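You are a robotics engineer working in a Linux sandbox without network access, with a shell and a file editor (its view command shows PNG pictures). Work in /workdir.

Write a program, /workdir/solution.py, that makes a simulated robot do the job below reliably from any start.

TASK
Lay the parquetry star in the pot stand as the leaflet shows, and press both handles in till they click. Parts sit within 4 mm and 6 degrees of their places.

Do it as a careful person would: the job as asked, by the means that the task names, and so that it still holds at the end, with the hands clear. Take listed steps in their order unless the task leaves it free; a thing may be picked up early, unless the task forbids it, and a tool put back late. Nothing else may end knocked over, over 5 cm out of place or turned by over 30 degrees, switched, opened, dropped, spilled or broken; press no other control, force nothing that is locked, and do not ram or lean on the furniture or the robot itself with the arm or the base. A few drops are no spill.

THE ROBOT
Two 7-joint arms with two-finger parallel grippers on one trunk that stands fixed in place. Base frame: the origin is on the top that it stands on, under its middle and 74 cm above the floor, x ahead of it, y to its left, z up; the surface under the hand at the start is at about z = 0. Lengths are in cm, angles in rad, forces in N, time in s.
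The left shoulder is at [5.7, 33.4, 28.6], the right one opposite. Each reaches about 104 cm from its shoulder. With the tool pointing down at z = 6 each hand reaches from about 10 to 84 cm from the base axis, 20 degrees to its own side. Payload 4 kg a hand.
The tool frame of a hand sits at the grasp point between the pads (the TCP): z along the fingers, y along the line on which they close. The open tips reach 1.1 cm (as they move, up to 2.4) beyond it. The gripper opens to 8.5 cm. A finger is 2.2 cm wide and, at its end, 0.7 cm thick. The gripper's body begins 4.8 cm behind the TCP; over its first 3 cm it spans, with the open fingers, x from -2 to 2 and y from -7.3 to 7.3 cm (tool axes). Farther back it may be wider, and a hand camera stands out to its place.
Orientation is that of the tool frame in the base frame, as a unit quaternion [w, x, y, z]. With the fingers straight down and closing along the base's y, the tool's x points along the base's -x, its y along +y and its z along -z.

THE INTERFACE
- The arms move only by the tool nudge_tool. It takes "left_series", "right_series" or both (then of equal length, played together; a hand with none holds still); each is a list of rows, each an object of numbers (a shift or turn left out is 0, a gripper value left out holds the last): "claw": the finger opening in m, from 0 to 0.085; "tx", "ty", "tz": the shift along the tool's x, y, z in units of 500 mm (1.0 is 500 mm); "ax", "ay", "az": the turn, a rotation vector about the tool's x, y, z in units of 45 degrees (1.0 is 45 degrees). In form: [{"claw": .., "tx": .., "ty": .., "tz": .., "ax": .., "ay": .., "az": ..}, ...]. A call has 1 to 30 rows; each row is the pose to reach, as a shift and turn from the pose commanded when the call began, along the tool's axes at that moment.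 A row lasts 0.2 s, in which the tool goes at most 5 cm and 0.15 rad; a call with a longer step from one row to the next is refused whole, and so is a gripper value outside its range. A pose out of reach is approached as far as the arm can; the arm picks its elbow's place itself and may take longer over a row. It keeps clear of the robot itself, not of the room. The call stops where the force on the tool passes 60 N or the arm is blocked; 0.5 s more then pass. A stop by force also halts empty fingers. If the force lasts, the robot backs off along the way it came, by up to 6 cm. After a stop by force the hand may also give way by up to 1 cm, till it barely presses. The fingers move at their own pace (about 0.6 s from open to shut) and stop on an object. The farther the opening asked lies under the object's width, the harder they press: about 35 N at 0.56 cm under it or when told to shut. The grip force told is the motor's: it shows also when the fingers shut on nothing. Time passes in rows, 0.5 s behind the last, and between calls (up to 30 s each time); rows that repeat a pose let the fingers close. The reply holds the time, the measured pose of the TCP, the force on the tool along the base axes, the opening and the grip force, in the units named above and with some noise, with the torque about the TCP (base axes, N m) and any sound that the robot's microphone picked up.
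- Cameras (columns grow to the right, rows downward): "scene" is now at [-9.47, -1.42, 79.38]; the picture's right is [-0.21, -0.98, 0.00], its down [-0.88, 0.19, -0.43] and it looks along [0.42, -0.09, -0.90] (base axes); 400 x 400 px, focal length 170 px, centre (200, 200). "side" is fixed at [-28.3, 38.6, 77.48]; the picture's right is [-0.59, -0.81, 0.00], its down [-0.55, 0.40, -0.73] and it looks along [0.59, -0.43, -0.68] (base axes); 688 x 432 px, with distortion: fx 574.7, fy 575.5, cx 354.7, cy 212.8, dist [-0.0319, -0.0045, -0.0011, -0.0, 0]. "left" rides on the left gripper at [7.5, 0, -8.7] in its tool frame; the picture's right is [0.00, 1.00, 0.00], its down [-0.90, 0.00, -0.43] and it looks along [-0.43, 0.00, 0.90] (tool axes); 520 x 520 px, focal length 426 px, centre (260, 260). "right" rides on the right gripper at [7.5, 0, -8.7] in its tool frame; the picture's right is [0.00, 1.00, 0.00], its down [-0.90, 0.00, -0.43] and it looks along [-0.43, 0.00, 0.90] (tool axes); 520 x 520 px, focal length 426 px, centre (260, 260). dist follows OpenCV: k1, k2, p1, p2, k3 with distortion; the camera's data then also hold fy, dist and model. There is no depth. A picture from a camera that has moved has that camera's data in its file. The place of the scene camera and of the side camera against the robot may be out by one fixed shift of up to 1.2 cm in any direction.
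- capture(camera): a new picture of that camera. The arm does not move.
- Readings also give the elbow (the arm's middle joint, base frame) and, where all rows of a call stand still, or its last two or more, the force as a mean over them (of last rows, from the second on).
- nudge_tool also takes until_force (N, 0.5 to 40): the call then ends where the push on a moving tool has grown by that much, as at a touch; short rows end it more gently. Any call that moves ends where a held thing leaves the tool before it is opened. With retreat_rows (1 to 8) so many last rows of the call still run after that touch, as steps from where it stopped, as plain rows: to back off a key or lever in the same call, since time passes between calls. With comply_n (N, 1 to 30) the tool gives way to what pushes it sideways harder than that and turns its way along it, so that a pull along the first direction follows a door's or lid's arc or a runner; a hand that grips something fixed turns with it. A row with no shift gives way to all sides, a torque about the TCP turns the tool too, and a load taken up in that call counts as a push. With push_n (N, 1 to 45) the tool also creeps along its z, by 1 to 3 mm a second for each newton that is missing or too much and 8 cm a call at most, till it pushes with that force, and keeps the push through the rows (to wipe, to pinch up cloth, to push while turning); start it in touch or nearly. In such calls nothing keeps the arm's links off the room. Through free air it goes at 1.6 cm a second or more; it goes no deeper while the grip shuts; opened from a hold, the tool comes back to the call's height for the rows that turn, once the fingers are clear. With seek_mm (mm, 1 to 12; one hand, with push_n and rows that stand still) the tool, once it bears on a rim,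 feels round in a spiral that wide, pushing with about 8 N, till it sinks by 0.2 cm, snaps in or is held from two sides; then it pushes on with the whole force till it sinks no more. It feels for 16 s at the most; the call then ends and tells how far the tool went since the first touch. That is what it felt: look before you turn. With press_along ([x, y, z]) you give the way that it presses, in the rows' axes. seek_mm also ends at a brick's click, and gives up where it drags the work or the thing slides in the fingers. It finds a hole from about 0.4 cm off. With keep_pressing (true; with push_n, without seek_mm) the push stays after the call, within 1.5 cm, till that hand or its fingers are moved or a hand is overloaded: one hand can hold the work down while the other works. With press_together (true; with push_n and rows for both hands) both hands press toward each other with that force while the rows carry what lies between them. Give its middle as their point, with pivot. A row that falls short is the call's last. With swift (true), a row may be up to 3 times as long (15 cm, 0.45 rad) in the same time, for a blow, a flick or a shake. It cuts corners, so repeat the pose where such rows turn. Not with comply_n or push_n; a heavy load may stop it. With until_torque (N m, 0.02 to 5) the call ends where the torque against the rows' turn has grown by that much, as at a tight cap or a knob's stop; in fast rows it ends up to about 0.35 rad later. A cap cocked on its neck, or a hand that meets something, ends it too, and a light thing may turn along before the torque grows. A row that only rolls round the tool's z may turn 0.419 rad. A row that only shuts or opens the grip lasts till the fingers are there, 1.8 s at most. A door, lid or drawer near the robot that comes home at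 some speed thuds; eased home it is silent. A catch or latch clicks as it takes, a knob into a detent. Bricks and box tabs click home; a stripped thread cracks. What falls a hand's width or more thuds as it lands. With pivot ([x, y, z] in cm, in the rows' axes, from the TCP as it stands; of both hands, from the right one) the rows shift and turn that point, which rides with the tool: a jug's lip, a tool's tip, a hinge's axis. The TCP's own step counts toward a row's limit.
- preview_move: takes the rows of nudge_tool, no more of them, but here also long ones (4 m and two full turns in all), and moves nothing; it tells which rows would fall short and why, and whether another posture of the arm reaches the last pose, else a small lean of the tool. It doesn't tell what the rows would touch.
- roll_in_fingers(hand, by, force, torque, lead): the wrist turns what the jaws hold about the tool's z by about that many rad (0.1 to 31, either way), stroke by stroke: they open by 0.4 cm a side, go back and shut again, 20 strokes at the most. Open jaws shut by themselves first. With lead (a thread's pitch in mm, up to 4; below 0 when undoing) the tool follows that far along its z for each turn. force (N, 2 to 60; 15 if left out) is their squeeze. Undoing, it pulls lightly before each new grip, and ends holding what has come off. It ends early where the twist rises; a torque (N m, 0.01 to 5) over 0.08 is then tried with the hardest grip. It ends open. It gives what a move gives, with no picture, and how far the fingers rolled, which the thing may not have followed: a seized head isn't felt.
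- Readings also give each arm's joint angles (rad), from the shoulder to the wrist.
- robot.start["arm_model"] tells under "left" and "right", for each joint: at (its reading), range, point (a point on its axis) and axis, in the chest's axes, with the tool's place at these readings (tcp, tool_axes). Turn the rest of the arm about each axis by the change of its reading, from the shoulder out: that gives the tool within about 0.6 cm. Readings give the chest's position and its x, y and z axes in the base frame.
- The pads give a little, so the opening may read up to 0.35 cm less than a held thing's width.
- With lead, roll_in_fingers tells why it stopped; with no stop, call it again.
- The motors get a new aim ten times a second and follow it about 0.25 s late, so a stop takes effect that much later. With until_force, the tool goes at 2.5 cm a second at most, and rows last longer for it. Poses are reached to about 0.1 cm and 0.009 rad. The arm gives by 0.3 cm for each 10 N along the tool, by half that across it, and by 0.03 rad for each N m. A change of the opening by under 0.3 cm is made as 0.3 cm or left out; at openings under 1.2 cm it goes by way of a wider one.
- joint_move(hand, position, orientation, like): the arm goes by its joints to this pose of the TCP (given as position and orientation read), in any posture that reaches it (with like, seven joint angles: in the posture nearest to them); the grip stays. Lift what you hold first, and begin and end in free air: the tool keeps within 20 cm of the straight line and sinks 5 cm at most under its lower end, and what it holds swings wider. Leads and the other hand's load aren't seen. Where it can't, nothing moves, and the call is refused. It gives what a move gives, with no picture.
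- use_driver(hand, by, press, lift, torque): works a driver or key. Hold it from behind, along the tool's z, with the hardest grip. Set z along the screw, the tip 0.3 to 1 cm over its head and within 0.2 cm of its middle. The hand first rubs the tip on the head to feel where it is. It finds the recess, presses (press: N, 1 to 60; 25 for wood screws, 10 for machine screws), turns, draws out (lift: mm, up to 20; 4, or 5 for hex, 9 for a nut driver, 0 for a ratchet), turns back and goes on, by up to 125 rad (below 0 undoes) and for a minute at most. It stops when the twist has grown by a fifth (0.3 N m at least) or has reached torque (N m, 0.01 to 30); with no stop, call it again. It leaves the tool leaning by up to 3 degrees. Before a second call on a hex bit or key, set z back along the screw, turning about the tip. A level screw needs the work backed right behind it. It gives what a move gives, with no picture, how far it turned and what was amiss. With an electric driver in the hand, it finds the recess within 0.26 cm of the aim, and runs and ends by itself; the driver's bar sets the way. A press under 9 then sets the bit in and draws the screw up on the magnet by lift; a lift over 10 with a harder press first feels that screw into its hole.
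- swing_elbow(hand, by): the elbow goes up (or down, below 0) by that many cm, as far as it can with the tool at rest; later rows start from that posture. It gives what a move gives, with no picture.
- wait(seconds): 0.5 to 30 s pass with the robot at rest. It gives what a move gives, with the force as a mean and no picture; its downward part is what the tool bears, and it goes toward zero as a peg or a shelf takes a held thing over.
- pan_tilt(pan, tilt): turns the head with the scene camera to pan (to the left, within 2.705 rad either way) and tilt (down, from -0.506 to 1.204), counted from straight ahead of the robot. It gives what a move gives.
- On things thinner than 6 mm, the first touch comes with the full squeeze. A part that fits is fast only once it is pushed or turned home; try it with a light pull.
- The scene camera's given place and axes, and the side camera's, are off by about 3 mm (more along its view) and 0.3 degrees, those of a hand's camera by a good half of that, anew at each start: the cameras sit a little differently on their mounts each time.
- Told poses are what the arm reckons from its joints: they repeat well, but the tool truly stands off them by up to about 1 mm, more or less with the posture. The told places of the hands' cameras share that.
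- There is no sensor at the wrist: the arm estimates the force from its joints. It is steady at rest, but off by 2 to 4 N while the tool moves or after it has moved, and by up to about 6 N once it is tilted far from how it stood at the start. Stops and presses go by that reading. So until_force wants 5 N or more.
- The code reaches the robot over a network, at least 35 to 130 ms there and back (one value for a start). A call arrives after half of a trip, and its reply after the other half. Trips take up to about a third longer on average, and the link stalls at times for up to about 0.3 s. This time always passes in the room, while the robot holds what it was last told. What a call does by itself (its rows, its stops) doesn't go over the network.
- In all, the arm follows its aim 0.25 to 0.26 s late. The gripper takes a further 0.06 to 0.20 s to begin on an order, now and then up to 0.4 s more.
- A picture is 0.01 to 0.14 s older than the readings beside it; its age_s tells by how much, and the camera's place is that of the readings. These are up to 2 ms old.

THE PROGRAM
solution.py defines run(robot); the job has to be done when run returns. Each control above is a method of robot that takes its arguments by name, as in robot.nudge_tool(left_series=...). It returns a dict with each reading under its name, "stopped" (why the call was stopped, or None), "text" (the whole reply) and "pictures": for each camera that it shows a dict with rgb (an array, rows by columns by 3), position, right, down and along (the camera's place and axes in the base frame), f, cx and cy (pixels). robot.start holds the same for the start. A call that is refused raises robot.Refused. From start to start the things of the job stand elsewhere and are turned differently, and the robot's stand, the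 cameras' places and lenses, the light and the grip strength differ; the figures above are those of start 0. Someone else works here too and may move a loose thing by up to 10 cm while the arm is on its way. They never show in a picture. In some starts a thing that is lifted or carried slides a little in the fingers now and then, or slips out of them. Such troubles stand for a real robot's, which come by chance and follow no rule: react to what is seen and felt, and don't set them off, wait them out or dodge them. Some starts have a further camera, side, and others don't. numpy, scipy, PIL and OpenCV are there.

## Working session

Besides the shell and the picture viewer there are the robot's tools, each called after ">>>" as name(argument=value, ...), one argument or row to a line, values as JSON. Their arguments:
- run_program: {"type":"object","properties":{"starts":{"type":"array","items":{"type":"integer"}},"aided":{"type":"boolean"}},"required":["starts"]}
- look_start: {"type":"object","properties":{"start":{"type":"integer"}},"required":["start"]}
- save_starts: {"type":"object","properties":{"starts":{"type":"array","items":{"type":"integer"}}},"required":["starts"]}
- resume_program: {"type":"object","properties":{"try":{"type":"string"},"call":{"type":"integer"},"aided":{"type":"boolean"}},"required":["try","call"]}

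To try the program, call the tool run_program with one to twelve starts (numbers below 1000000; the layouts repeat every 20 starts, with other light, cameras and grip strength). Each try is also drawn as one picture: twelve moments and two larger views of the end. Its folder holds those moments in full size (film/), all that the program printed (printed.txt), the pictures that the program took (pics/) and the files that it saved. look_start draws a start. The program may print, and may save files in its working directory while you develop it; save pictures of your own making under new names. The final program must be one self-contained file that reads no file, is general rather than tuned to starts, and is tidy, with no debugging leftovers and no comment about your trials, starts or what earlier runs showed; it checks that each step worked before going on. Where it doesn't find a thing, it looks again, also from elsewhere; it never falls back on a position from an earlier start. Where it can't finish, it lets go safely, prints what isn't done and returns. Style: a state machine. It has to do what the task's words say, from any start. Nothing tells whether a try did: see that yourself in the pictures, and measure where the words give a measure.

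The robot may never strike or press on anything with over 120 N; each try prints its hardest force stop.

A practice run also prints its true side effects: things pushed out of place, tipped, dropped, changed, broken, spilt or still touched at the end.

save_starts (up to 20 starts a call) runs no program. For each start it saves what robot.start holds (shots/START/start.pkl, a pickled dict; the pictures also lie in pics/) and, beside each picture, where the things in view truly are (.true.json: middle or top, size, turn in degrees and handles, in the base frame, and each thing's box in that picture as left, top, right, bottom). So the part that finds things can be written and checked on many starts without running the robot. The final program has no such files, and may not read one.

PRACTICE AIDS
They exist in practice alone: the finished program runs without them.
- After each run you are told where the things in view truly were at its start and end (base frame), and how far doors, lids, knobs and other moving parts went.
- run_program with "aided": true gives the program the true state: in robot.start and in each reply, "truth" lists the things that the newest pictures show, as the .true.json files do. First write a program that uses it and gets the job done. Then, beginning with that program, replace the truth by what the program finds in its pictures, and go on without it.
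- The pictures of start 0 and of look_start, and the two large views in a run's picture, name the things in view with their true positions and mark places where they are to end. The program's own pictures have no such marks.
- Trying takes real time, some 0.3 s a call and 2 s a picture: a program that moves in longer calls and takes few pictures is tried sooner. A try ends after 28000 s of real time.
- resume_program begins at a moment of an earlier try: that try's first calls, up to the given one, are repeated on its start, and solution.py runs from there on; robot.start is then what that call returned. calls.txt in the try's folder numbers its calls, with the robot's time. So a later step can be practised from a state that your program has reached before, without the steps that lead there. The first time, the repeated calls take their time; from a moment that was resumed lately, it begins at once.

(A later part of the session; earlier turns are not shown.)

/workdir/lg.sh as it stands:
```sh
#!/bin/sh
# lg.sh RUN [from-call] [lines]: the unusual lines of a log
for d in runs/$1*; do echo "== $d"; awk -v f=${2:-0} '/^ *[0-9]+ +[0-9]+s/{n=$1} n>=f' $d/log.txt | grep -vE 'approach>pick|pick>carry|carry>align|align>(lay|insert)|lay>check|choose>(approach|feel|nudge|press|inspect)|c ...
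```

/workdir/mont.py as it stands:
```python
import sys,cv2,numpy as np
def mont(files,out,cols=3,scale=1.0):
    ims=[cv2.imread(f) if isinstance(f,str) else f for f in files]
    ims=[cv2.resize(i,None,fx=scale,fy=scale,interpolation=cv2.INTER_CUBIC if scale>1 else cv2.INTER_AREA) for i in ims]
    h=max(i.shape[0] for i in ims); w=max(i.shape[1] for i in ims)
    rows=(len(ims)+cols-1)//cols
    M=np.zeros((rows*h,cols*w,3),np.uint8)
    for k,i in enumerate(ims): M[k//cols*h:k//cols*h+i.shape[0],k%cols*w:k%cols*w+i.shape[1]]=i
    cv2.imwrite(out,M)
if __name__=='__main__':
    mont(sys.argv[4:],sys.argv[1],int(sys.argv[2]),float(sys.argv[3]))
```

View /workdir/runs/023_start307/film.png

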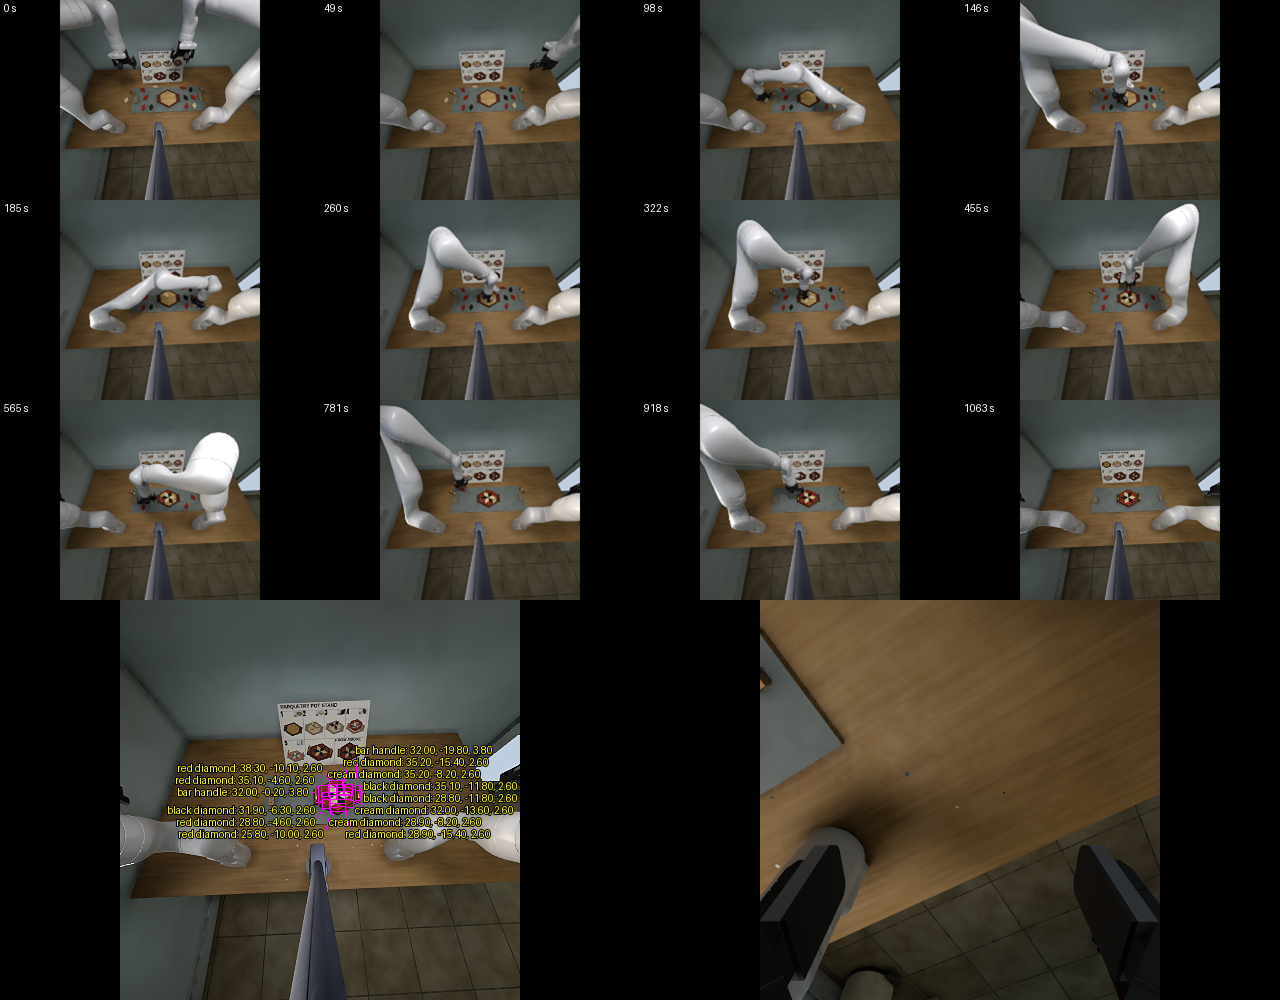

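```bash
cd /workdir && awk '/^ *[0-9]+ +[0-9]+s/{n=$1} n>=420 && n<=520' runs/022_start312/log.txt | sed -E 's/ cpu .*//' | cut -c1-170 | head -30
```

```text
 423   587s pick>carry 
 431   590s carry>lost 
    [433] nudge_tool stopped=stopped in row 16 (left hand): the held thing left the tool; the commanded pose is now the measured one heard=None F=[-0.2, -1.2, 0.7] [0.6, 
 433   591s lost>search 
 434   605s search>inspect red [ 24.58 -11.57   3.92] err [-0.02  0.03  0.27] yaw -0.9 tilt 0.0/17
 444   622s inspect>choose DDDDDD.DD.tD..[]
 455   622s choose>feel 
 455   640s feel>nudge err [-0.82  1.26 -0.49] yaw -1.1 tilt 0.0/17
    [461] short left [-0.03 -0.03  0.75] 0.002 q [ 1.58  0.75  0.61  1.76 -0.57  0.81  0.  ]
    [462] short left [ 0.05  0.05 -0.79] 0.006 q [ 1.58  0.74  0.61  1.76 -0.56  0.82 -0.01]
 462   651s nudge>check 
 469   657s check>choose err [-1.02  0.94 -0.48] yaw -1.1 tilt 0.0/15 off [ 0.15 -0.33 -0.04] -0.2
 475   657s choose>slide 
 475   667s slide>check 
    [479] short left [-0.02 -0.04  0.69] 0.008 q [ 1.34  0.69  0.24  1.75 -0.24  0.72 -0.27]
    [480] short left [-0.06 -0.39  0.66] 0.016 q [ 1.33  0.69  0.24  1.77 -0.24  0.7  -0.27]
    [481] short left [ 0.03  0.38 -1.35] 0.018 q [ 1.36  0.68  0.27  1.76 -0.26  0.74 -0.26]
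 481   674s check>choose err [-1.    0.88 -0.47] yaw -1.0 tilt 0.0/15 off [0.21 0.26 0.17] 3.1
 487   674s choose>slide 
 487   686s slide>check 
    [492] short left [0.03 0.05 0.52] 0.006 q [ 1.2   0.69  0.04  1.76 -0.03  0.7  -0.8 ]
    [493] short left [0.38 0.2  0.5 ] 0.013 q [ 1.19  0.69  0.02  1.76 -0.02  0.69 -0.77]
    [494] short left [-0.36 -0.22 -0.98] 0.012 q [ 1.18  0.67  0.01  1.75 -0.02  0.72 -0.76]
 494   693s check>choose err [-0.92  0.93 -0.49] yaw -0.9 tilt 0.0/16 off [0.   0.24 0.05] 2.8
 500   693s choose>feel 
 500   705s feel>nudge err [-0.92  0.93 -0.49] yaw -0.9 tilt 0.0/16
    [505] short left [ 0.07 -0.29  0.84] 0.017 q [ 0.89  0.75 -0.46  1.73  0.45  0.75  0.57]
    [506] short left [-0.06  0.24 -0.9 ] 0.014 q [ 0.9   0.74 -0.46  1.72  0.44  0.8   0.57]
 506   713s nudge>check 
 512   719s check>choose err [-0.94  0.85 -0.46] yaw -1.0 tilt 0.0/15 off [ 0.06 -0.38 -0.13] -0.8
```

>>> resume_program(
  try="022_start312",
  call=444,
  aided=true,
)

```text
start 312: the program ran to its end; ended at 1194 s after 378 calls; force stops 1, the hardest at 60 N; side effects: none; picture: runs/024_start312/film.png
truly, at the start (base frame, cm): cream diamond middle [27.0, 19.3, 1.6], turned 24.0 degrees; black diamond middle [18.2, 11.5, 1.6], turned -14.0 degrees; cream diamond middle [18.2, -28.7, 1.6], turned -14.0 degrees; black diamond middle [27.0, -22.1, 1.6], turned 24.0 degrees; cream diamond middle [39.7, 15.7, 1.6], turned -130.0 degrees; black diamond middle [35.8, -28.7, 1.6], turned -8.0 degrees; red diamond middle [27.0, 12.1, 1.6], turned 24.0 degrees; red diamond middle [18.2, 18.7, 1.6], turned -14.0 degrees; red diamond middle [41.6, 24.5, 1.3], turned 146.0 degrees; red diamond middle [18.2, -21.5, 1.6], turned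 -14.0 degrees; red diamond middle [35.8, -21.5, 1.6], turned -8.0 degrees; red diamond middle [27.0, -29.3, 1.6], turned 24.0 degrees; bar handle middle [33.9, 26.8, 1.5], turned 4.0 degrees; bar handle middle [36.5, -36.8, 1.5], turned -179.0 degrees; parquetry leaflet middle [55.6, -6.7, 13.3], turned -87.0 degrees; pot stand middle [27.0, -5.0, 1.8], turned -90.0 degrees
truly, at the end (base frame, cm): cream diamond middle [30.1, -3.1, 2.6], turned 30.0 degrees; black diamond middle [23.9, -6.8, 2.6], turned 30.0 degrees; cream diamond middle [27.0, -8.6, 2.6], turned -90.0 degrees; black diamond middle [30.1, -6.8, 2.6], turned -30.0 degrees; cream diamond middle [23.8, -3.2, 2.6], turned 150.0 degrees; black diamond middle [27.0, -1.4, 2.6], turned -90.0 degrees; red diamond middle [30.1, 0.5, 2.6], turned -29.0 degrees; red diamond middle [30.2, -10.5, 2.6], turned 30.0 degrees; red diamond middle [33.3, -5.0, 2.6], turned 90.0 degrees; red diamond middle [20.8, -5.0, 2.6], turned -90.0 degrees; red diamond middle [23.9, 0.4, 2.6], turned 30.0 degrees; red diamond middle [23.9, -10.5, 2.6], turned -30.0 degrees; bar handle middle [27.0, 4.8, 3.8], turned -90.0 degrees; bar handle middle [27.0, -14.8, 3.8], turned 90.0 degrees
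The star is laid and both handles have clicked.
1194s sim 609s real {'retract': 1, 'survey': 1, 'inspect': 4, 'feel': 15, 'nudge': 2, 'slide': 1, 'approach': 7, 'pick': 6, 'lay': 2, 'insert': 2, 'press': 2, 'put_aside': 2}
```

```bash
cd /workdir && ./lg.sh 024 0 50
```

```text
== runs/024_start312
   0   606s retract>survey 
   2   644s survey>inspect cream:3 black:3 red:6 handle:2
  31   691s inspect>choose tttttt.tt.tt..[]
  83   760s feel>nudge err [-0.76  1.13 -0.5 ] yaw -0.8 tilt 0.0/17
    [87] short right [-0.02  0.02  0.74] 0.005 q [ 0.8   0.44 -0.13  2.36  0.18  0.35 -0.38]
    [88] short right [-0.04 -0.04 -0.7 ] 0.005 q [ 0.78  0.42 -0.15  2.36  0.17  0.37 -0.37]
  88   768s nudge>check 
 100   784s feel>inspect err [-0.82  0.84 -0.53] yaw -1.7 tilt 0.0/15
    [105] short right [0.04 0.05 0.78] 0.007 q [ 0.75  0.45 -0.18  2.36  0.22  0.36  0.27]
    [106] short right [-0.06 -0.02 -0.83] 0.007 q [ 0.74  0.42 -0.19  2.37  0.22  0.36  0.28]
 106   799s inspect>choose tDDDDD.DD..t..[('red', array([ 24.6 , -11.02,   3.9 ]))]
 116   799s choose>slide 
 116   815s slide>check 
 138   842s approach>choose err [-0.   -0.03  0.05] yaw 0.8 tilt 15.0/16
 145   856s nudge>check 
 232   988s inspect>choose DDDDDDDDDDDD..[]
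 258  1019s insert>choose  hold [0.08 0.01 0.09] [ 0.01 -1.1  -0.07] stand [27.   -4.91  2.63] 0.0
 262  1040s press>choose 
    [269] nudge_tool row 11 (left hand): touch
    [274] nudge_tool stopped=None heard=snap F=[-3.4, 0.0, 24.0] [-0.7, -1.2, 1.1]
 286  1072s pick>put_aside 
 297  1080s put_aside>choose 
 316  1100s align>put_aside err [-0.04  0.03 -0.11] yaw 0.2 tilt 1.9/1 hold [ 0.04  0.02 -0.04] [-0.08 -1.78 -0.19] stand [26.87 -4.97  2.56] 0.3
 317  1115s put_aside>choose 
 341  1148s insert>choose  hold [-0.07  0.01 -0.04] [ 0.09 -1.35 -0.13] stand [26.86 -4.96  2.56] 0.3
 352  1167s press>choose 
    [358] nudge_tool row 11 (right hand): touch
    [363] nudge_tool stopped=None heard=snap F=[-0.5, -1.3, 0.7] [-2.8, -2.5, 24.3]
 364  1183s inspect>choose DDDDDDDDDDDDDD[]
 375  1183s choose>finish 
```

```bash
cd /workdir && grep -n 'stopped=stopped' runs/024_start312/log.txt | cut -c1-200 | head; grep -n -i 'force' runs/024_start312/calls.txt | grep -v until_force | cut -c1-200 | head -5; grep -c . runs/024_start312/calls.txt; head -3 runs/024_start312/calls.txt | cut -c1-200
```

```text
73:    [269] nudge_tool stopped=stopped in row 11 (left hand): the force on the tool changed by as much as was asked; the commanded pose now lies on the row's line, as far along as the tool got heard=
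93:    [358] nudge_tool stopped=stopped in row 11 (right hand): the force on the tool changed by as much as was asked; the commanded pose now lies on the row's line, as far along as the tool got heard
822
1 1.2 s nudge_tool
2 2.0 s nudge_tool
3 2.1 s preview_move
```

>>> run_program(
  starts=[300,304,308,314,315,316,317,318,326],
  aided=true,
)

```text
start 300: the program ran to its end; ended at 926 s after 652 calls; force stops 0; side effects: none; picture: runs/025_start300/film.png
truly, at the start (base frame, cm): cream diamond middle [32.0, 19.3, 1.6], turned 24.0 degrees; black diamond middle [26.6, 11.5, 1.6], turned -18.0 degrees; cream diamond middle [23.2, -28.7, 1.6], turned -14.0 degrees; black diamond middle [32.0, -22.1, 1.6], turned 24.0 degrees; cream diamond middle [40.8, 11.5, 1.6], turned -8.0 degrees; black diamond middle [42.0, -31.0, 1.6], turned -164.0 degrees; red diamond middle [43.5, 28.6, 1.6], turned -171.0 degrees; red diamond middle [23.2, 21.4, 1.6], turned -170.0 degrees; red diamond middle [40.8, 18.7, 1.6], turned -8.0 degrees; red diamond middle [23.2, -21.5, 1.6], turned -14.0 degrees; red diamond middle [44.5, -22.9, 1.6], turned -121.0 degrees; red diamond middle [32.0, -29.3, 1.6], turned 24.0 degrees; bar handle middle [32.1, 31.8, 1.2], turned 111.0 degrees; bar handle middle [29.3, -47.8, 0.6], turned -20.0 degrees; pot stand middle [32.0, -5.0, 1.8], turned -90.0 degrees; parquetry project board middle [32.0, -5.0, 1.2], turned -90.0 degrees
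truly, at the end (base frame, cm): cream diamond middle [28.9, -3.2, 2.6], turned -30.0 degrees; black diamond middle [28.8, -6.8, 2.6], turned 30.0 degrees; cream diamond middle [31.9, -8.5, 2.6], turned -90.0 degrees; black diamond middle [35.1, -6.7, 2.6], turned -30.0 degrees; cream diamond middle [35.2, -3.1, 2.6], turned 30.0 degrees; black diamond middle [32.0, -1.4, 2.6], turned -90.0 degrees; red diamond middle [28.9, 0.4, 2.6], turned -150.0 degrees; red diamond middle [35.1, -10.3, 2.6], turned -150.0 degrees; red diamond middle [35.2, 0.5, 2.6], turned -30.0 degrees; red diamond middle [28.9, -10.4, 2.6], turned -30.0 degrees; red diamond middle [38.3, -5.0, 2.6], turned -91.0 degrees; red diamond middle [25.7, -5.0, 2.6], turned 90.0 degrees; bar handle middle [32.0, 4.8, 3.8], turned 90.0 degrees; bar handle middle [32.0, -14.8, 3.8], turned 90.0 degrees
The star is laid and both handles have clicked.
926s sim 1060s real {'retract': 1, 'survey': 1, 'approach': 19, 'pick': 16, 'lay': 12, 'feel': 12, 'refuse': 3, 'search': 1, 'inspect': 2, 'insert': 2, 'press': 2, 'put_aside': 1}

start 304: the program ran to its end; ended at 861 s after 622 calls; force stops 0; side effects: none; picture: runs/025_start304/film.png
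truly, at the start (base frame, cm): cream diamond middle [32.0, 14.3, 1.6], turned 24.0 degrees; black diamond middle [23.2, 6.5, 1.6], turned -14.0 degrees; cream diamond middle [23.2, -33.7, 1.6], turned -14.0 degrees; black diamond middle [32.0, -27.1, 1.6], turned 24.0 degrees; cream diamond middle [40.8, 6.5, 1.6], turned -8.0 degrees; black diamond middle [45.8, -34.6, 1.5], turned 79.0 degrees; red diamond middle [32.0, 7.1, 1.6], turned 24.0 degrees; red diamond middle [23.2, 13.7, 1.6], turned -14.0 degrees; red diamond middle [43.3, 15.6, 1.6], turned 139.0 degrees; red diamond middle [23.2, -26.5, 1.6], turned -14.0 degrees; red diamond middle [40.8, -26.5, 1.6], turned -8.0 degrees; red diamond middle [32.4, -36.4, 1.6], turned 12.0 degrees; bar handle middle [33.5, 29.5, 0.6], turned 160.0 degrees; bar handle middle [32.0, -47.5, 1.1], turned -61.0 degrees; parquetry leaflet middle [61.7, -8.7, 13.3], turned -88.0 degrees; pot stand middle [32.0, -10.0, 1.8], turned -90.0 degrees
truly, at the end (base frame, cm): cream diamond middle [29.0, -8.2, 2.6], turned -30.0 degrees; black diamond middle [35.1, -11.8, 2.6], turned -30.0 degrees; cream diamond middle [32.0, -13.6, 2.6], turned -90.0 degrees; black diamond middle [32.1, -6.3, 2.6], turned 90.0 degrees; cream diamond middle [35.1, -8.2, 2.6], turned 30.0 degrees; black diamond middle [28.9, -11.7, 2.6], turned -150.0 degrees; red diamond middle [35.1, -4.5, 2.6], turned -30.0 degrees; red diamond middle [28.8, -4.6, 2.6], turned 29.0 degrees; red diamond middle [25.8, -10.0, 2.6], turned 90.0 degrees; red diamond middle [28.9, -15.4, 2.6], turned -30.0 degrees; red diamond middle [38.2, -10.0, 2.6], turned 90.0 degrees; red diamond middle [35.1, -15.5, 2.6], turned 31.0 degrees; bar handle middle [32.0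, -19.8, 3.8], turned 90.0 degrees; bar handle middle [32.0, -0.2, 3.8], turned 90.0 degrees
The star is laid and both handles have clicked.
861s sim 972s real {'retract': 1, 'survey': 1, 'approach': 17, 'pick': 16, 'lay': 12, 'feel': 12, 'inspect': 2, 'put_aside': 2, 'insert': 2, 'press': 2}

start 308: the program ran to its end; ended at 1065 s after 739 calls; force stops 0; side effects: none; picture: runs/025_start308/film.png
truly, at the start (base frame, cm): cream diamond middle [41.8, 18.7, 1.6], turned 171.0 degrees; black diamond middle [23.2, 11.5, 1.6], turned -14.0 degrees; cream diamond middle [23.2, -28.7, 1.6], turned -14.0 degrees; black diamond middle [32.0, -22.1, 1.6], turned 24.0 degrees; cream diamond middle [40.8, 11.5, 1.6], turned -8.0 degrees; black diamond middle [41.9, -31.5, 1.6], turned -92.0 degrees; red diamond middle [32.0, 12.1, 1.6], turned 24.0 degrees; red diamond middle [23.2, 18.7, 1.6], turned -14.0 degrees; red diamond middle [38.1, 38.5, 0.7], turned -67.0 degrees; red diamond middle [20.8, -21.6, 1.6], turned 165.0 degrees; red diamond middle [40.8, -21.5, 1.6], turned -8.0 degrees; red diamond middle [32.0, -29.3, 1.6], turned 24.0 degrees; bar handle middle [46.4, 26.1, 1.2], turned -19.0 degrees; bar handle middle [34.1, -41.3, 1.0], turned -91.0 degrees; parquetry leaflet middle [59.3, -12.0, 13.3], turned -96.0 degrees; pot stand middle [32.0, -5.0, 1.8], turned -90.0 degrees
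truly, at the end (base frame, cm): cream diamond middle [28.8, -3.1, 2.6], turned 150.0 degrees; black diamond middle [28.9, -6.8, 2.6], turned -150.0 degrees; cream diamond middle [32.0, -8.6, 2.6], turned -90.0 degrees; black diamond middle [35.1, -6.7, 2.6], turned -30.0 degrees; cream diamond middle [35.1, -3.1, 2.6], turned 30.0 degrees; black diamond middle [32.0, -1.4, 2.6], turned -90.0 degrees; red diamond middle [35.1, 0.5, 2.6], turned -30.0 degrees; red diamond middle [28.8, -10.4, 2.6], turned -30.0 degrees; red diamond middle [35.1, -10.3, 2.6], turned -150.0 degrees; red diamond middle [25.7, -5.1, 2.6], turned 90.0 degrees; red diamond middle [28.9, 0.4, 2.6], turned 30.0 degrees; red diamond middle [38.3, -5.0, 2.6], turned 90.0 degrees; bar handle middle [32.0, 4.8, 3.8], turned -90.0 degrees; bar handle middle [32.0, -14.8, 3.8], turned 90.0 degrees
The star is laid and both handles have clicked.
1065s sim 1114s real {'retract': 1, 'survey': 1, 'approach': 17, 'pick': 17, 'lay': 13, 'feel': 13, 'search': 3, 'lost': 2, 'inspect': 4, 'withdraw': 1, 'slide': 1, 'insert': 2, 'press': 2}

start 314: the program ran to its end; ended at 843 s after 617 calls; force stops 0; side effects: none; picture: runs/025_start314/film.png
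truly, at the start (base frame, cm): cream diamond middle [35.9, 27.1, 1.2], turned 73.0 degrees; black diamond middle [27.9, 8.0, 1.6], turned 101.0 degrees; cream diamond middle [23.2, -33.7, 1.6], turned -14.0 degrees; black diamond middle [32.0, -27.1, 1.6], turned 24.0 degrees; cream diamond middle [45.1, 6.2, 1.6], turned 90.0 degrees; black diamond middle [45.0, -35.4, 1.6], turned -11.0 degrees; red diamond middle [46.0, 14.4, 1.4], turned -89.0 degrees; red diamond middle [26.1, 16.4, 1.6], turned 13.0 degrees; red diamond middle [38.0, 14.6, 1.6], turned -164.0 degrees; red diamond middle [23.2, -26.5, 1.6], turned -14.0 degrees; red diamond middle [40.8, -26.5, 1.6], turned -8.0 degrees; red diamond middle [32.0, -34.3, 1.6], turned 24.0 degrees; bar handle middle [32.0, 21.2, 3.5], turned -90.0 degrees; bar handle middle [23.1, -46.1, 1.0], turned -91.0 degrees; parquetry leaflet middle [60.3, -7.0, 13.3], turned -91.0 degrees; pot stand middle [32.0, -10.0, 1.8], turned -90.0 degrees
truly, at the end (base frame, cm): cream diamond middle [35.1, -8.2, 2.6], turned 30.0 degrees; black diamond middle [35.2, -11.8, 2.6], turned 150.0 degrees; cream diamond middle [28.9, -8.1, 2.6], turned -30.0 degrees; black diamond middle [32.0, -6.4, 2.6], turned 90.0 degrees; cream diamond middle [32.1, -13.6, 2.6], turned 90.0 degrees; black diamond middle [28.9, -11.7, 2.6], turned 30.0 degrees; red diamond middle [35.2, -15.5, 2.6], turned -150.0 degrees; red diamond middle [28.9, -4.6, 2.6], turned 30.0 degrees; red diamond middle [35.2, -4.6, 2.6], turned 150.0 degrees; red diamond middle [25.8, -10.0, 2.6], turned -90.0 degrees; red diamond middle [38.3, -10.0, 2.6], turned 90.0 degrees; red diamond middle [28.9, -15.4, 2.6], turned -29.0 degrees; bar handle middle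 [32.0, -0.2, 3.8], turned -90.0 degrees; bar handle middle [32.0, -19.8, 3.8], turned 90.0 degrees
The star is laid and both handles have clicked.
843s sim 913s real {'retract': 1, 'survey': 1, 'approach': 15, 'pick': 15, 'lay': 12, 'feel': 13, 'slide': 1, 'inspect': 2, 'insert': 2, 'press': 2, 'put_aside': 1}

start 315: the program ran to its end; ended at 957 s after 652 calls; force stops 0; side effects: none; picture: runs/025_start315/film.png
truly, at the start (base frame, cm): cream diamond middle [32.0, 14.3, 1.6], turned 24.0 degrees; black diamond middle [23.2, 6.5, 1.6], turned -14.0 degrees; cream diamond middle [23.2, -33.7, 1.6], turned -14.0 degrees; black diamond middle [32.0, -27.1, 1.6], turned 24.0 degrees; cream diamond middle [40.8, 6.5, 1.6], turned -8.0 degrees; black diamond middle [43.7, -36.9, 1.6], turned 97.0 degrees; red diamond middle [32.0, 7.1, 1.6], turned 24.0 degrees; red diamond middle [23.2, 13.7, 1.6], turned -14.0 degrees; red diamond middle [43.5, 23.8, 1.6], turned 41.0 degrees; red diamond middle [23.2, -26.5, 1.6], turned -14.0 degrees; red diamond middle [40.8, -26.5, 1.6], turned -8.0 degrees; red diamond middle [32.0, -34.3, 1.6], turned 24.0 degrees; bar handle middle [34.2, 25.2, 1.3], turned 90.0 degrees; bar handle middle [40.0, -45.5, 1.1], turned -122.0 degrees; parquetry leaflet middle [59.9, -9.4, 13.3], turned -85.0 degrees; pot stand middle [32.0, -10.0, 1.8], turned -90.0 degrees
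truly, at the end (base frame, cm): cream diamond middle [28.8, -8.2, 2.6], turned -30.0 degrees; black diamond middle [28.9, -11.8, 2.6], turned 30.0 degrees; cream diamond middle [32.0, -13.7, 2.6], turned -90.0 degrees; black diamond middle [35.1, -11.8, 2.6], turned -30.0 degrees; cream diamond middle [35.1, -8.2, 2.6], turned 30.0 degrees; black diamond middle [32.0, -6.5, 2.6], turned 90.0 degrees; red diamond middle [35.0, -4.6, 2.6], turned -30.0 degrees; red diamond middle [28.8, -4.5, 2.6], turned 30.0 degrees; red diamond middle [35.1, -15.5, 2.6], turned 30.0 degrees; red diamond middle [25.7, -10.0, 2.6], turned -90.0 degrees; red diamond middle [38.2, -10.1, 2.6], turned 90.0 degrees; red diamond middle [28.8, -15.4, 2.6], turned -30.0 degrees; bar handle middle [32.0, -0.2, 3.8], turned -90.0 degrees; bar handle middle [32.0, -19.8, 3.8], turned 90.0 degrees
The star is laid and both handles have clicked.
957s sim 1021s real {'retract': 1, 'survey': 1, 'approach': 15, 'pick': 14, 'lay': 12, 'withdraw': 1, 'lost': 1, 'search': 2, 'inspect': 3, 'feel': 13, 'slide': 1, 'insert': 2, 'press': 2}

start 316: the program ran to its end; ended at 862 s after 623 calls; force stops 0; side effects: none; picture: runs/025_start316/film.png
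truly, at the start (base frame, cm): cream diamond middle [32.0, 24.3, 1.6], turned 24.0 degrees; black diamond middle [23.2, 16.5, 1.6], turned -14.0 degrees; cream diamond middle [23.2, -23.7, 1.6], turned -14.0 degrees; black diamond middle [32.0, -17.1, 1.6], turned 24.0 degrees; cream diamond middle [40.8, 16.5, 1.6], turned -8.0 degrees; black diamond middle [44.6, -25.5, 1.6], turned 157.0 degrees; red diamond middle [32.0, 17.1, 1.6], turned 24.0 degrees; red diamond middle [20.2, 24.8, 1.6], turned -64.0 degrees; red diamond middle [32.6, 38.5, 0.7], turned -17.0 degrees; red diamond middle [17.9, -3.6, 1.4], turned -101.0 degrees; red diamond middle [40.8, -16.5, 1.6], turned -8.0 degrees; red diamond middle [32.0, -24.3, 1.6], turned 24.0 degrees; bar handle middle [40.9, 32.5, 1.5], turned -68.0 degrees; bar handle middle [37.9, -44.1, 0.6], turned -95.0 degrees; pot stand middle [32.0, 0.0, 1.8], turned -90.0 degrees; parquetry project board middle [32.0, 0.0, 1.2], turned -90.0 degrees
truly, at the end (base frame, cm): cream diamond middle [28.9, 1.9, 2.6], turned -30.0 degrees; black diamond middle [28.9, -1.7, 2.6], turned 30.0 degrees; cream diamond middle [32.0, -3.6, 2.6], turned -90.0 degrees; black diamond middle [35.1, -1.8, 2.6], turned -30.0 degrees; cream diamond middle [35.1, 1.9, 2.6], turned 30.0 degrees; black diamond middle [32.0, 3.6, 2.6], turned -90.0 degrees; red diamond middle [35.2, 5.5, 2.6], turned -30.0 degrees; red diamond middle [35.2, -5.4, 2.6], turned 30.0 degrees; red diamond middle [25.7, 0.1, 2.6], turned -90.0 degrees; red diamond middle [38.3, 0.0, 2.6], turned -89.0 degrees; red diamond middle [28.9, 5.5, 2.6], turned 30.0 degrees; red diamond middle [28.8, -5.3, 2.6], turned -29.0 degrees; bar handle middle [32.0, 9.8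, 3.8], turned -90.0 degrees; bar handle middle [32.0, -9.8, 3.8], turned 90.0 degrees
The star is laid and both handles have clicked.
862s sim 904s real {'retract': 1, 'survey': 1, 'approach': 16, 'pick': 15, 'lay': 12, 'feel': 13, 'refuse': 1, 'put_aside': 1, 'inspect': 3, 'insert': 2, 'press': 2, 'slide': 1}

start 317: the program ran to its end; ended at 872 s after 611 calls; force stops 0; side effects: none; picture: runs/025_start317/film.png
truly, at the start (base frame, cm): cream diamond middle [35.2, 38.2, 0.7], turned -178.0 degrees; black diamond middle [22.7, 25.7, 1.6], turned 32.0 degrees; cream diamond middle [23.2, -23.7, 1.6], turned -14.0 degrees; black diamond middle [32.0, -17.1, 1.6], turned 24.0 degrees; cream diamond middle [40.8, 16.5, 1.6], turned -8.0 degrees; black diamond middle [43.0, -24.0, 1.6], turned -92.0 degrees; red diamond middle [32.0, 17.1, 1.6], turned 24.0 degrees; red diamond middle [17.9, 3.7, 1.4], turned -79.0 degrees; red diamond middle [42.5, 24.7, 1.6], turned 156.0 degrees; red diamond middle [23.2, -16.5, 1.6], turned -14.0 degrees; red diamond middle [40.8, -16.5, 1.6], turned -8.0 degrees; red diamond middle [32.0, -24.3, 1.6], turned 24.0 degrees; bar handle middle [32.0, 31.2, 3.5], turned -90.0 degrees; bar handle middle [31.5, -36.3, 0.9], turned -89.0 degrees; pot stand middle [32.0, 0.0, 1.8], turned -90.0 degrees; parquetry project board middle [32.0, 0.0, 1.2], turned -90.0 degrees
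truly, at the end (base frame, cm): cream diamond middle [32.0, -3.6, 2.6], turned 90.0 degrees; black diamond middle [28.9, -1.8, 2.6], turned 30.0 degrees; cream diamond middle [28.9, 1.9, 2.6], turned -30.0 degrees; black diamond middle [35.1, -1.8, 2.6], turned -30.0 degrees; cream diamond middle [35.0, 1.9, 2.6], turned 30.0 degrees; black diamond middle [32.0, 3.7, 2.6], turned -90.0 degrees; red diamond middle [35.2, 5.4, 2.6], turned -30.0 degrees; red diamond middle [25.8, -0.1, 2.6], turned -90.0 degrees; red diamond middle [28.9, -5.5, 2.6], turned 150.0 degrees; red diamond middle [35.1, -5.5, 2.6], turned 30.0 degrees; red diamond middle [28.8, 5.5, 2.6], turned 30.0 degrees; red diamond middle [38.3, 0.1, 2.6], turned 90.0 degrees; bar handle middle [32.0, 9.8, 3.8], turned -90.0 degrees; bar handle middle [32.0, -9.8, 3.8], turned 90.0 degrees
The star is laid and both handles have clicked.
872s sim 907s real {'retract': 1, 'survey': 1, 'approach': 16, 'pick': 15, 'lay': 12, 'feel': 13, 'slide': 1, 'put_aside': 1, 'inspect': 2, 'insert': 2, 'press': 2}

start 318: the program ran to its end; ended at 699 s after 402 calls; force stops 0; side effects: none; picture: runs/025_start318/film.png
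truly, at the start (base frame, cm): cream diamond middle [27.1, 27.6, 1.2], turned 97.0 degrees; black diamond middle [15.9, 5.8, 1.6], turned -153.0 degrees; cream diamond middle [18.2, -33.7, 1.6], turned -14.0 degrees; black diamond middle [27.0, -27.1, 1.6], turned 24.0 degrees; cream diamond middle [35.8, 6.5, 1.6], turned -8.0 degrees; black diamond middle [35.8, -33.7, 1.6], turned -8.0 degrees; red diamond middle [27.0, 7.1, 1.6], turned 24.0 degrees; red diamond middle [18.2, 13.7, 1.6], turned -14.0 degrees; red diamond middle [38.7, 21.1, 1.6], turned -63.0 degrees; red diamond middle [18.2, -26.5, 1.6], turned -14.0 degrees; red diamond middle [35.8, -26.5, 1.6], turned -8.0 degrees; red diamond middle [27.0, -34.3, 1.6], turned 24.0 degrees; bar handle middle [32.6, 24.0, 1.5], turned -150.0 degrees; bar handle middle [34.3, -41.7, 1.5], turned 54.0 degrees; parquetry leaflet middle [54.0, -9.3, 13.3], turned -96.0 degrees; pot stand middle [27.0, -10.0, 1.8], turned -90.0 degrees
truly, at the end (base frame, cm): cream diamond middle [23.9, -8.2, 2.6], turned 150.0 degrees; black diamond middle [15.9, 5.8, 1.6], turned -153.0 degrees; cream diamond middle [19.6, -35.1, 2.7], turned -8.0 degrees; black diamond middle [27.0, -27.1, 1.6], turned 24.0 degrees; cream diamond middle [30.0, -8.3, 2.6], turned 30.0 degrees; black diamond middle [35.8, -33.7, 1.6], turned -8.0 degrees; red diamond middle [27.0, 7.1, 1.6], turned 24.0 degrees; red diamond middle [18.2, 13.7, 1.6], turned -14.0 degrees; red diamond middle [38.7, 21.1, 1.6], turned -63.0 degrees; red diamond middle [18.2, -26.5, 1.6], turned -14.0 degrees; red diamond middle [35.8, -26.5, 1.6], turned -8.0 degrees; red diamond middle [27.0, -34.3, 1.6], turned 24.0 degrees; bar handle middle [32.6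, 24.0, 1.5], turned -150.0 degrees; bar handle middle [34.3, -41.7, 1.5], turned 54.0 degrees
Not done: 1 cream not in place; 3 black not in place; 6 red not in place; 2 handle not in place
699s sim 800s real {'retract': 1, 'survey': 8, 'approach': 5, 'pick': 4, 'lay': 2, 'feel': 2, 'lost': 2, 'search': 9, 'inspect': 1}

start 326: the program ran to its end; ended at 1004 s after 642 calls; force stops 0; side effects: none; picture: runs/025_start326/film.png
truly, at the start (base frame, cm): cream diamond middle [31.4, 27.6, 0.7], turned -83.0 degrees; black diamond middle [18.2, 1.5, 1.6], turned -14.0 degrees; cream diamond middle [18.2, -38.7, 1.6], turned -14.0 degrees; black diamond middle [27.0, -32.1, 1.6], turned 24.0 degrees; cream diamond middle [38.3, 2.0, 1.6], turned 127.0 degrees; black diamond middle [35.8, -38.7, 1.6], turned -8.0 degrees; red diamond middle [27.0, 2.1, 1.6], turned 24.0 degrees; red diamond middle [18.2, 8.7, 1.6], turned -14.0 degrees; red diamond middle [38.3, 18.2, 1.6], turned 174.0 degrees; red diamond middle [18.2, -31.5, 1.6], turned -14.0 degrees; red diamond middle [35.8, -31.5, 1.6], turned -8.0 degrees; red diamond middle [27.0, -39.3, 1.6], turned 24.0 degrees; bar handle middle [45.0, 11.3, 0.6], turned -106.0 degrees; bar handle middle [29.7, -52.7, 0.9], turned -56.0 degrees; parquetry leaflet middle [54.5, -15.0, 13.3], turned -90.0 degrees; pot stand middle [27.0, -15.0, 1.8], turned -90.0 degrees
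truly, at the end (base frame, cm): cream diamond middle [23.8, -13.3, 2.6], turned 150.0 degrees; black diamond middle [27.0, -11.5, 2.6], turned -90.0 degrees; cream diamond middle [27.0, -18.8, 2.6], turned -90.0 degrees; black diamond middle [24.0, -16.9, 2.6], turned 30.0 degrees; cream diamond middle [30.1, -13.3, 2.6], turned 30.0 degrees; black diamond middle [30.1, -16.9, 2.6], turned -30.0 degrees; red diamond middle [23.8, -20.5, 2.6], turned -30.0 degrees; red diamond middle [30.1, -9.6, 2.6], turned -30.0 degrees; red diamond middle [20.8, -15.3, 2.6], turned 90.0 degrees; red diamond middle [23.8, -9.5, 2.6], turned -150.0 degrees; red diamond middle [33.3, -15.0, 2.6], turned 91.0 degrees; red diamond middle [30.2, -20.5, 2.6], turned 30.0 degrees; bar handle middle [27.0, -24.8, 3.8], turned 90.0 degrees; bar handle middle [27.0, -5.2, 3.8], turned 90.0 degrees
The star is laid and both handles have clicked.
1004s sim 1077s real {'retract': 1, 'survey': 1, 'approach': 16, 'pick': 16, 'lay': 12, 'feel': 13, 'slide': 1, 'put_aside': 2, 'inspect': 2, 'insert': 2, 'press': 2}
```

```bash
cd /workdir && ./lg.sh 025_start318 0 45; ./lg.sh 025_start326 0 25; cat rp.py
```

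```text
== runs/025_start318
   0     2s retract>survey 
   2    52s survey>choose cream:3 black:3 red:6 handle:3
  94   158s carry>lost 
    [96] nudge_tool row 5 (left hand): the held thing left the tool
  96   159s lost>search 
  97   165s search>choose red [ 18.13 -26.45   2.18] err [-0.07  0.05 -0.07] yaw 0.7 tilt 0.0/0 cream [ 19.61 -35.67   2.68] err [ 0.1   0.07 -0.03] y
 103   196s approach>choose err [ 0.11 -0.02  0.37] yaw -3.6 tilt 0.0/9
    [112] short right [-0.34 -0.02  0.11] 0.011 q [-1.84 -1.16 -2.65  0.48 -0.31  1.61 -0.98]
 129   227s carry>lost 
    [132] nudge_tool row 20 (right hand): the held thing left the tool
 132   228s lost>search 
 133   246s search>inspect red [26.91  7.06  2.18] err [-0.09 -0.04 -0.07] yaw -0.8 tilt 0.0/0 cream [22.9   3.5   2.78] err [-0.02 -0.06 -0.02] yaw 0
 146   266s inspect>choose .D............[]
    [189] short right [-0.07 -0.24 -0.4 ] 0.004 q [-1.8  -0.45 -2.51  2.26 -0.52  0.58 -0.3 ]
 203   321s choose>search 
 203   331s search>survey cream [ 19.61 -35.67   2.68] err [ 0.1   0.07 -0.03] yaw -0.3 tilt 89.6/90
 207   367s survey>choose cream:1 black:3 red:6 handle:2
 239   367s choose>search 
 239   402s search>survey cream [ 19.52 -35.84   2.71] err [ 0.01 -0.09  0.  ] yaw -0.2 tilt 89.0/90
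 242   439s survey>choose cream:1 black:3 red:6 handle:2
 274   439s choose>search 
 274   461s search>survey cream [ 19.56 -35.74   2.7 ] err [ 0.04  0.01 -0.01] yaw 0.4 tilt 89.1/90
 277   491s survey>choose cream:1 black:3 red:6 handle:2
 304   491s choose>search 
 304   516s search>survey cream [ 19.38 -35.78   2.89] err [-0.13 -0.03  0.17] yaw -0.5 tilt 88.4/90
 307   549s survey>choose cream:1 black:4 red:6 handle:2
 337   549s choose>search 
 337   573s search>survey cream [ 19.53 -35.78   2.7 ] err [ 0.01 -0.03 -0.  ] yaw 0.9 tilt 89.6/90
 339   604s survey>choose cream:1 black:3 red:6 handle:2
 368   604s choose>search 
 368   640s search>survey cream [ 19.55 -35.77   2.71] err [ 0.02 -0.02 -0.01] yaw 1.1 tilt 88.5/90
 370   672s survey>choose cream:1 black:3 red:6 handle:2
 399   672s choose>search 
 399   699s search>survey cream [ 19.52 -35.76   2.63] err [ 0.   -0.02 -0.08] yaw 0.4 tilt 89.0/90
 402   699s survey>finish cream:1 black:3 red:6 handle:2
== runs/025_start326
   0     2s retract>survey 
   2    51s survey>choose cream:3 black:4 red:6 handle:2
 168   262s choose>slide 
 168   271s slide>check 
 454   669s pick>put_aside 
 460   676s put_aside>choose 
 502   740s inspect>choose DDDDDDDDDDDD..[]
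 534   784s insert>choose  hold [-0.01  0.09  0.05] [-0.07  1.3  -0.76] stand [ 26.86 -15.04   2.56] 0.0
 539   804s press>choose 
    [546] nudge_tool row 10 (right hand): touch
    [551] nudge_tool stopped=None heard=snap F=[1.4, -0.3, 2.4] [-5.0, 0.8, 21.2]
 560   854s pick>put_aside 
 566   865s put_aside>choose 
    [597] joint_move REFUSED it found no way there; nothing moved
    [600] joint_move None dq 0.01
 603   949s insert>choose  hold [-0.05  0.05  0.08] [-0.22 -1.15 -0.08] stand [ 26.91 -15.02   2.61] 0.1
 609   976s press>choose 
    [612] joint_move None dq 0.01
    [628] nudge_tool stopped=None heard=snap F=[-3.0, 13.9, 39.3] [0.5, 2.7, -1.2]
 629   990s inspect>choose DDDDDDDDDDDDDD[]
 639   990s choose>finish 
from lib import *
class FakeArm:
    def __init__(s,y): s.shoulder=np.array([5.7,y,28.6])
class Run:
    def __init__(s,name):
        s.dir=glob.glob(f'/workdir/runs/{name}*')[0]; s.D=pickle.load(open(s.dir+'/looks.pkl','rb')); s.looks=s.D['looks']
        F=sorted((f for f in glob.glob(s.dir+'/pics/*.png') if ('left' in f or 'right' in f) and '/000_' not in f),key=lambda f:int(os.path.basename(f).split('_')[0]))
        assert len(F)==len(s.looks),(len(F),len(s.looks))
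        for f,L in zip(F,s.looks): L['file']=f
    def view(s,L):
        m,t=s.D['cams'][L['side']]
        c=load(L['file'])
        v=View(c,Pose(*L['tool']),L['width'],Pose(*m),t); v.raw=c['rgb']; v.L=L; return v
    def at(s,n): return [L for L in s.looks if L['n']==n][0]
    def scene(s,L):
        S=Scene([FakeArm(33.4),FakeArm(-33.4)]); S.board=Pose(*s.D['board']); S.leaflet=Pose(*s.D['leaflet']); S.stand=L['stand'] and Pose(*L['stand'])
        for p,f in zip(S.places,L['filled']): p.filled=f
        return S
class FakeRobot:
    def __init__(s,n=16): s.start=pickle.load(open(f'/workdir/shots/{n}/start.pkl','rb')); s.start.setdefault('stopped',None)
def arms(n=16):
    r=FakeRobot(n); return [Arm(r,h) for h in ('left','right')]
def outline(t,v):
    eye=t.pose.inverse()(v.camera.p)
    return t.pose(silhouette(HANDLE,eye) if t.is_handle else tile_edges(eye))
def show(R,looks,P,r=200,scale=1.6,rescan=True):
    V=[R.view(L) for L in looks]; S=R.scene(looks[-1])
    if rescan: S.scan(V); print([(t.kind,t.pose.p,round(np.degrees(t.pose.tilt))) for t in S.loose])
    return [draw(v,[(outline(t,v),(0,255,0)) for t in S.loose],scale=scale,crop=(np.array(P,float),r)) for v in V]
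def rng(R,a,b): return [L for L in R.looks if a<=L['n']<=b]
```

```bash
cd /workdir && cat lib.py | head -50; sed -n 1,200p runs/025_start318/log.txt | awk '/^ *[0-9]+ +[0-9]+s/{n=$1} n>=80 && n<=104' | cut -c1-260; awk '/^ *[0-9]+ +[0-9]+s/{n=$1} n>=200 && n<=243' runs/025_start318/log.txt | cut -c1-260
```

```text
import json,glob,pickle,os
for _f in ('geom','arm','vision','parts','scene','plan'):
    if os.path.exists(f'/workdir/src/{_f}.py'): exec(open(f'/workdir/src/{_f}.py').read())
from dv import load,truth
from mont import mont
NOM=Pose([7.53,0,-8.77],np.array([[0,1,0],[-.9026,0,-.4305],[-.4305,0,.9026]]).T)
def mkview(path,width=8.52,mount=Pose([0,0,0]),tint=np.array([4.6,4.6,4.47]),tool=None):
    c=load(path); cam=Pose(c['position'],np.stack([c['right'],c['down'],c['along']],1))
    v=View(c,tool or cam@NOM.inverse(),width,mount,tint); v.raw=c['rgb']; return v
def startview(s,h):
    d=pickle.load(open(f'/workdir/shots/{s}/start.pkl','rb')); w,x,y,z=d[h+'_orientation']
    T=Pose(d[h+'_position'],Rotation.from_quat([x,y,z,w]).as_matrix())
    v=View(d['pictures'][h],T,d[h+'_width'],Pose([0,0,0]),np.array([4.6,4.6,4.47])); v.raw=d['pictures'][h]['rgb']; return v
def draw(v,items,scale=2,gamma=0.6,crop=None,mask=None):
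    im=(255*(v.raw/255.)**gamma).astype(np.uint8)[...,::-1].copy()
    if mask is not None: im[mask==0,0]=150
    im=cv2.resize(im,None,fx=scale,fy=scale,interpolation=cv2.INTER_CUBIC)
    for segs,col in items:
        for a,b in ((v.project(segs)+.5)*scale-.5):
            cv2.line(im,tuple((np.clip(a,-9e3,9e3)*16).astype(int).tolist()),tuple((np.clip(b,-9e3,9e3)*16).astype(int).tolist()),col,1,cv2.LINE_AA,4)
    if crop is not None:
        P,r=crop; u=(v.project(P)*scale).astype(int); im=np.pad(im,((r*4,r*4),(r*4,r*4),(0,0))); u=np.clip(u+r*4,r,im.shape[0]-r)
        im=im[u[1]-r:u[1]+r,u[0]-r:u[0]+r]
    return im
import warnings,time; warnings.simplefilter('ignore')
np.set_printoptions(precision=2,suppress=True,linewidth=170)
def survey_views(R):
    out=[]
    for h in('left','right'):
        F=sorted(glob.glob(R+f'/pics/*_{h}.png'))[1:]; V=[mkview(f) for f in F]
        m,q=camera_mount(V); t=board_tint(V); out+=[mkview(f,mount=m,tint=t) for f in F]
    return out
  89   157s pick>carry  cpu 0.0
  94   158s carry>lost  cpu 0.1
    [96] nudge_tool stopped=stopped in row 5 (left hand): the held thing left the tool; the commanded pose is now the measured one heard=None F=[1.9, -1.7, -0.8] [-0.4, 1.9, -0.3]
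  96   159s lost>search  cpu 0.0
  97   165s search>choose red [ 18.13 -26.45   2.18] err [-0.07  0.05 -0.07] yaw 0.7 tilt 0.0/0 cream [ 19.61 -35.67   2.68] err [ 0.1   0.07 -0.03] yaw -0.3 tilt 89.6/90 cpu 2.6
 103   165s choose>approach cream [27.19 27.76  1.78] right w6.65/7.75 cost 2.4 -> [22.   32.03  1.3 ]  cpu 2.7
 103   196s approach>choose err [ 0.11 -0.02  0.37] yaw -3.6 tilt 0.0/9 cpu 5.1
    [112] short right [-0.34 -0.02  0.11] 0.011 q [-1.84 -1.16 -2.65  0.48 -0.31  1.61 -0.98]
 203   321s choose>search  cpu 0.0
 203   331s search>survey cream [ 19.61 -35.67   2.68] err [ 0.1   0.07 -0.03] yaw -0.3 tilt 89.6/90 cpu 0.1
 207   367s survey>choose cream:1 black:3 red:6 handle:2 cpu 26.6
 239   367s choose>search  cpu 0.0
 239   402s search>survey cream [ 19.52 -35.84   2.71] err [ 0.01 -0.09  0.  ] yaw -0.2 tilt 89.0/90 cpu 0.1
 242   439s survey>choose cream:1 black:3 red:6 handle:2 cpu 15.8
```

```bash
cd /workdir && sed -n 28,110p src/scene.py
```

```text
    finger = np.vstack([lattice((-0.85, 0.85), (half, half + 0.66), (tip, tip), 0.45),
                        lattice((-1.1, 1.1), (half, half + 0.66), (tip - 3.7, tip - 0.25), 0.7),
                        lattice((-0.8, 0.8), (half + 1.35, half + 1.35), (tip - 3.9, tip - 1.1), 0.8),
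                        lattice((-1.8, 1.8), (half, half + 3), (tip - 5.7, tip - 3.9), 1.5)])
    return np.vstack([finger, finger * [1, -1, 1], HAND_BODY])


class Room:
    """Convex obstacles on the table."""

    def __init__(self, solids):
        self.solids = [(s.min(axis=0), s.max(axis=0), ConvexHull(s).equations) for s in solids]

    def gap(self, points, enough=3.0):
        """The least distance of the points from the table and the obstacles, up to `enough`."""
        gap = min(enough, points[:, 2].min())
        for low, high, planes in self.solids:
            near = points[np.all((points > low - gap - 1) & (points < high + gap + 1), axis=1)] if gap > -1 else ()
            if len(near):
                gap = min(gap, (near @ planes[:, :3].T + planes[:, 3]).max(axis=1).min())
        return gap


class Thing:
    """A tile (origin: the middle of its top, x along it) or a handle (the bar's middle, y along it, pegs at -z)."""

    def __init__(self, kind, pose):
        self.kind, self.pose, self.seen_closely = kind, pose, False
        self.failures, self.failed_arm = 0.0, None
        self.is_handle = kind == "handle"
        self.middle = -UP * (1.0 if self.is_handle else TILE_THICKNESS / 2)
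        self.body = self.points()[self.points()[:, 2] > -COLLAR - 0.01] - self.middle

    def fail(self, weight, arm=None):
        self.failures, self.failed_arm = self.failures + weight, arm

    def solids(self):
        return [self.pose(solid) for solid in (HANDLE if self.is_handle else TILE_BODY)]

    def points(self):
        """Points on the thing, in its own frame."""
        return HANDLE_POINTS if self.is_handle else TILE_POINTS

    def shown(self, view):
        """The share of the thing that is in the view, if that looks down on it steeply enough."""
        return view.shows(self.pose(self.points())) * (unit(view.camera.p - self.pose.p)[2] > 0.6)

    def covers(self, other, view):
        """Whether the other thing is of this kind and shows in the same spot of the view."""
        outline = cv2.convexHull(view.project(self.pose(self.points())).astype(np.float32))
        return other.kind == self.kind and cv2.pointPolygonTest(
            outline, view.project(other.pose(other.middle)).tolist(), False) > 0

    def lies_flat(self):
        return abs(self.pose.tilt - self.is_handle * np.pi / 2) < 1e-3

    def flattened(self, ground, eye):
        """The pose in which the thing lies flat on the level `ground` and looks much the same from `eye`."""
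        axis = self.pose.R[:, 2]
        R = turn(swing(axis, unit(axis * [1, 1, 0]) if self.is_handle else UP)) @ self.pose.R
        if self.is_handle:
            R = turn(swing(R[:, 1], unit(R[:, 1] * [1, 1, 0]))) @ R
        sight = self.pose(self.middle) - eye
        height = ground + (BAR_WIDTH if self.is_handle else TILE_THICKNESS) / 2
        return Pose(eye + sight * (height - eye[2]) / sight[2] - R @ self.middle, R)

    def attitudes(self):
        """The ways in which such a thing may lie, lean or stand."""
        if self.is_handle:
            return [rot_z(yaw) @ rot_x(roll) @ rot_y(tilt) for yaw in rad(np.arange(0, 360, 12))
                    for roll in rad([0, 14, -14]) for tilt in rad([0, 65, 90, 115, 140]) if tilt or not roll]
        leans = [tilt * heading(axis) for tilt in rad([18, 36, 60])
                 for axis in rad([0, 30, 90, 150, 180, 210, 270, 330])]
        leans += [np.zeros(3)] + [rad(90) * heading(axis) for axis in rad([30, 150, 210, 330])]
        return [rot_z(yaw) @ turn(lean) for yaw in rad(np.arange(0, 180, 15)) for lean in leans]


class Place:
    """Where a part belongs, in the stand's frame.

    filled: the part is there; true: it is seen not to lie askew; home: it is felt to be down, or has clicked;
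    perched: a tile that seems to be there is felt to stand too high, and counts as loose.
    """
```

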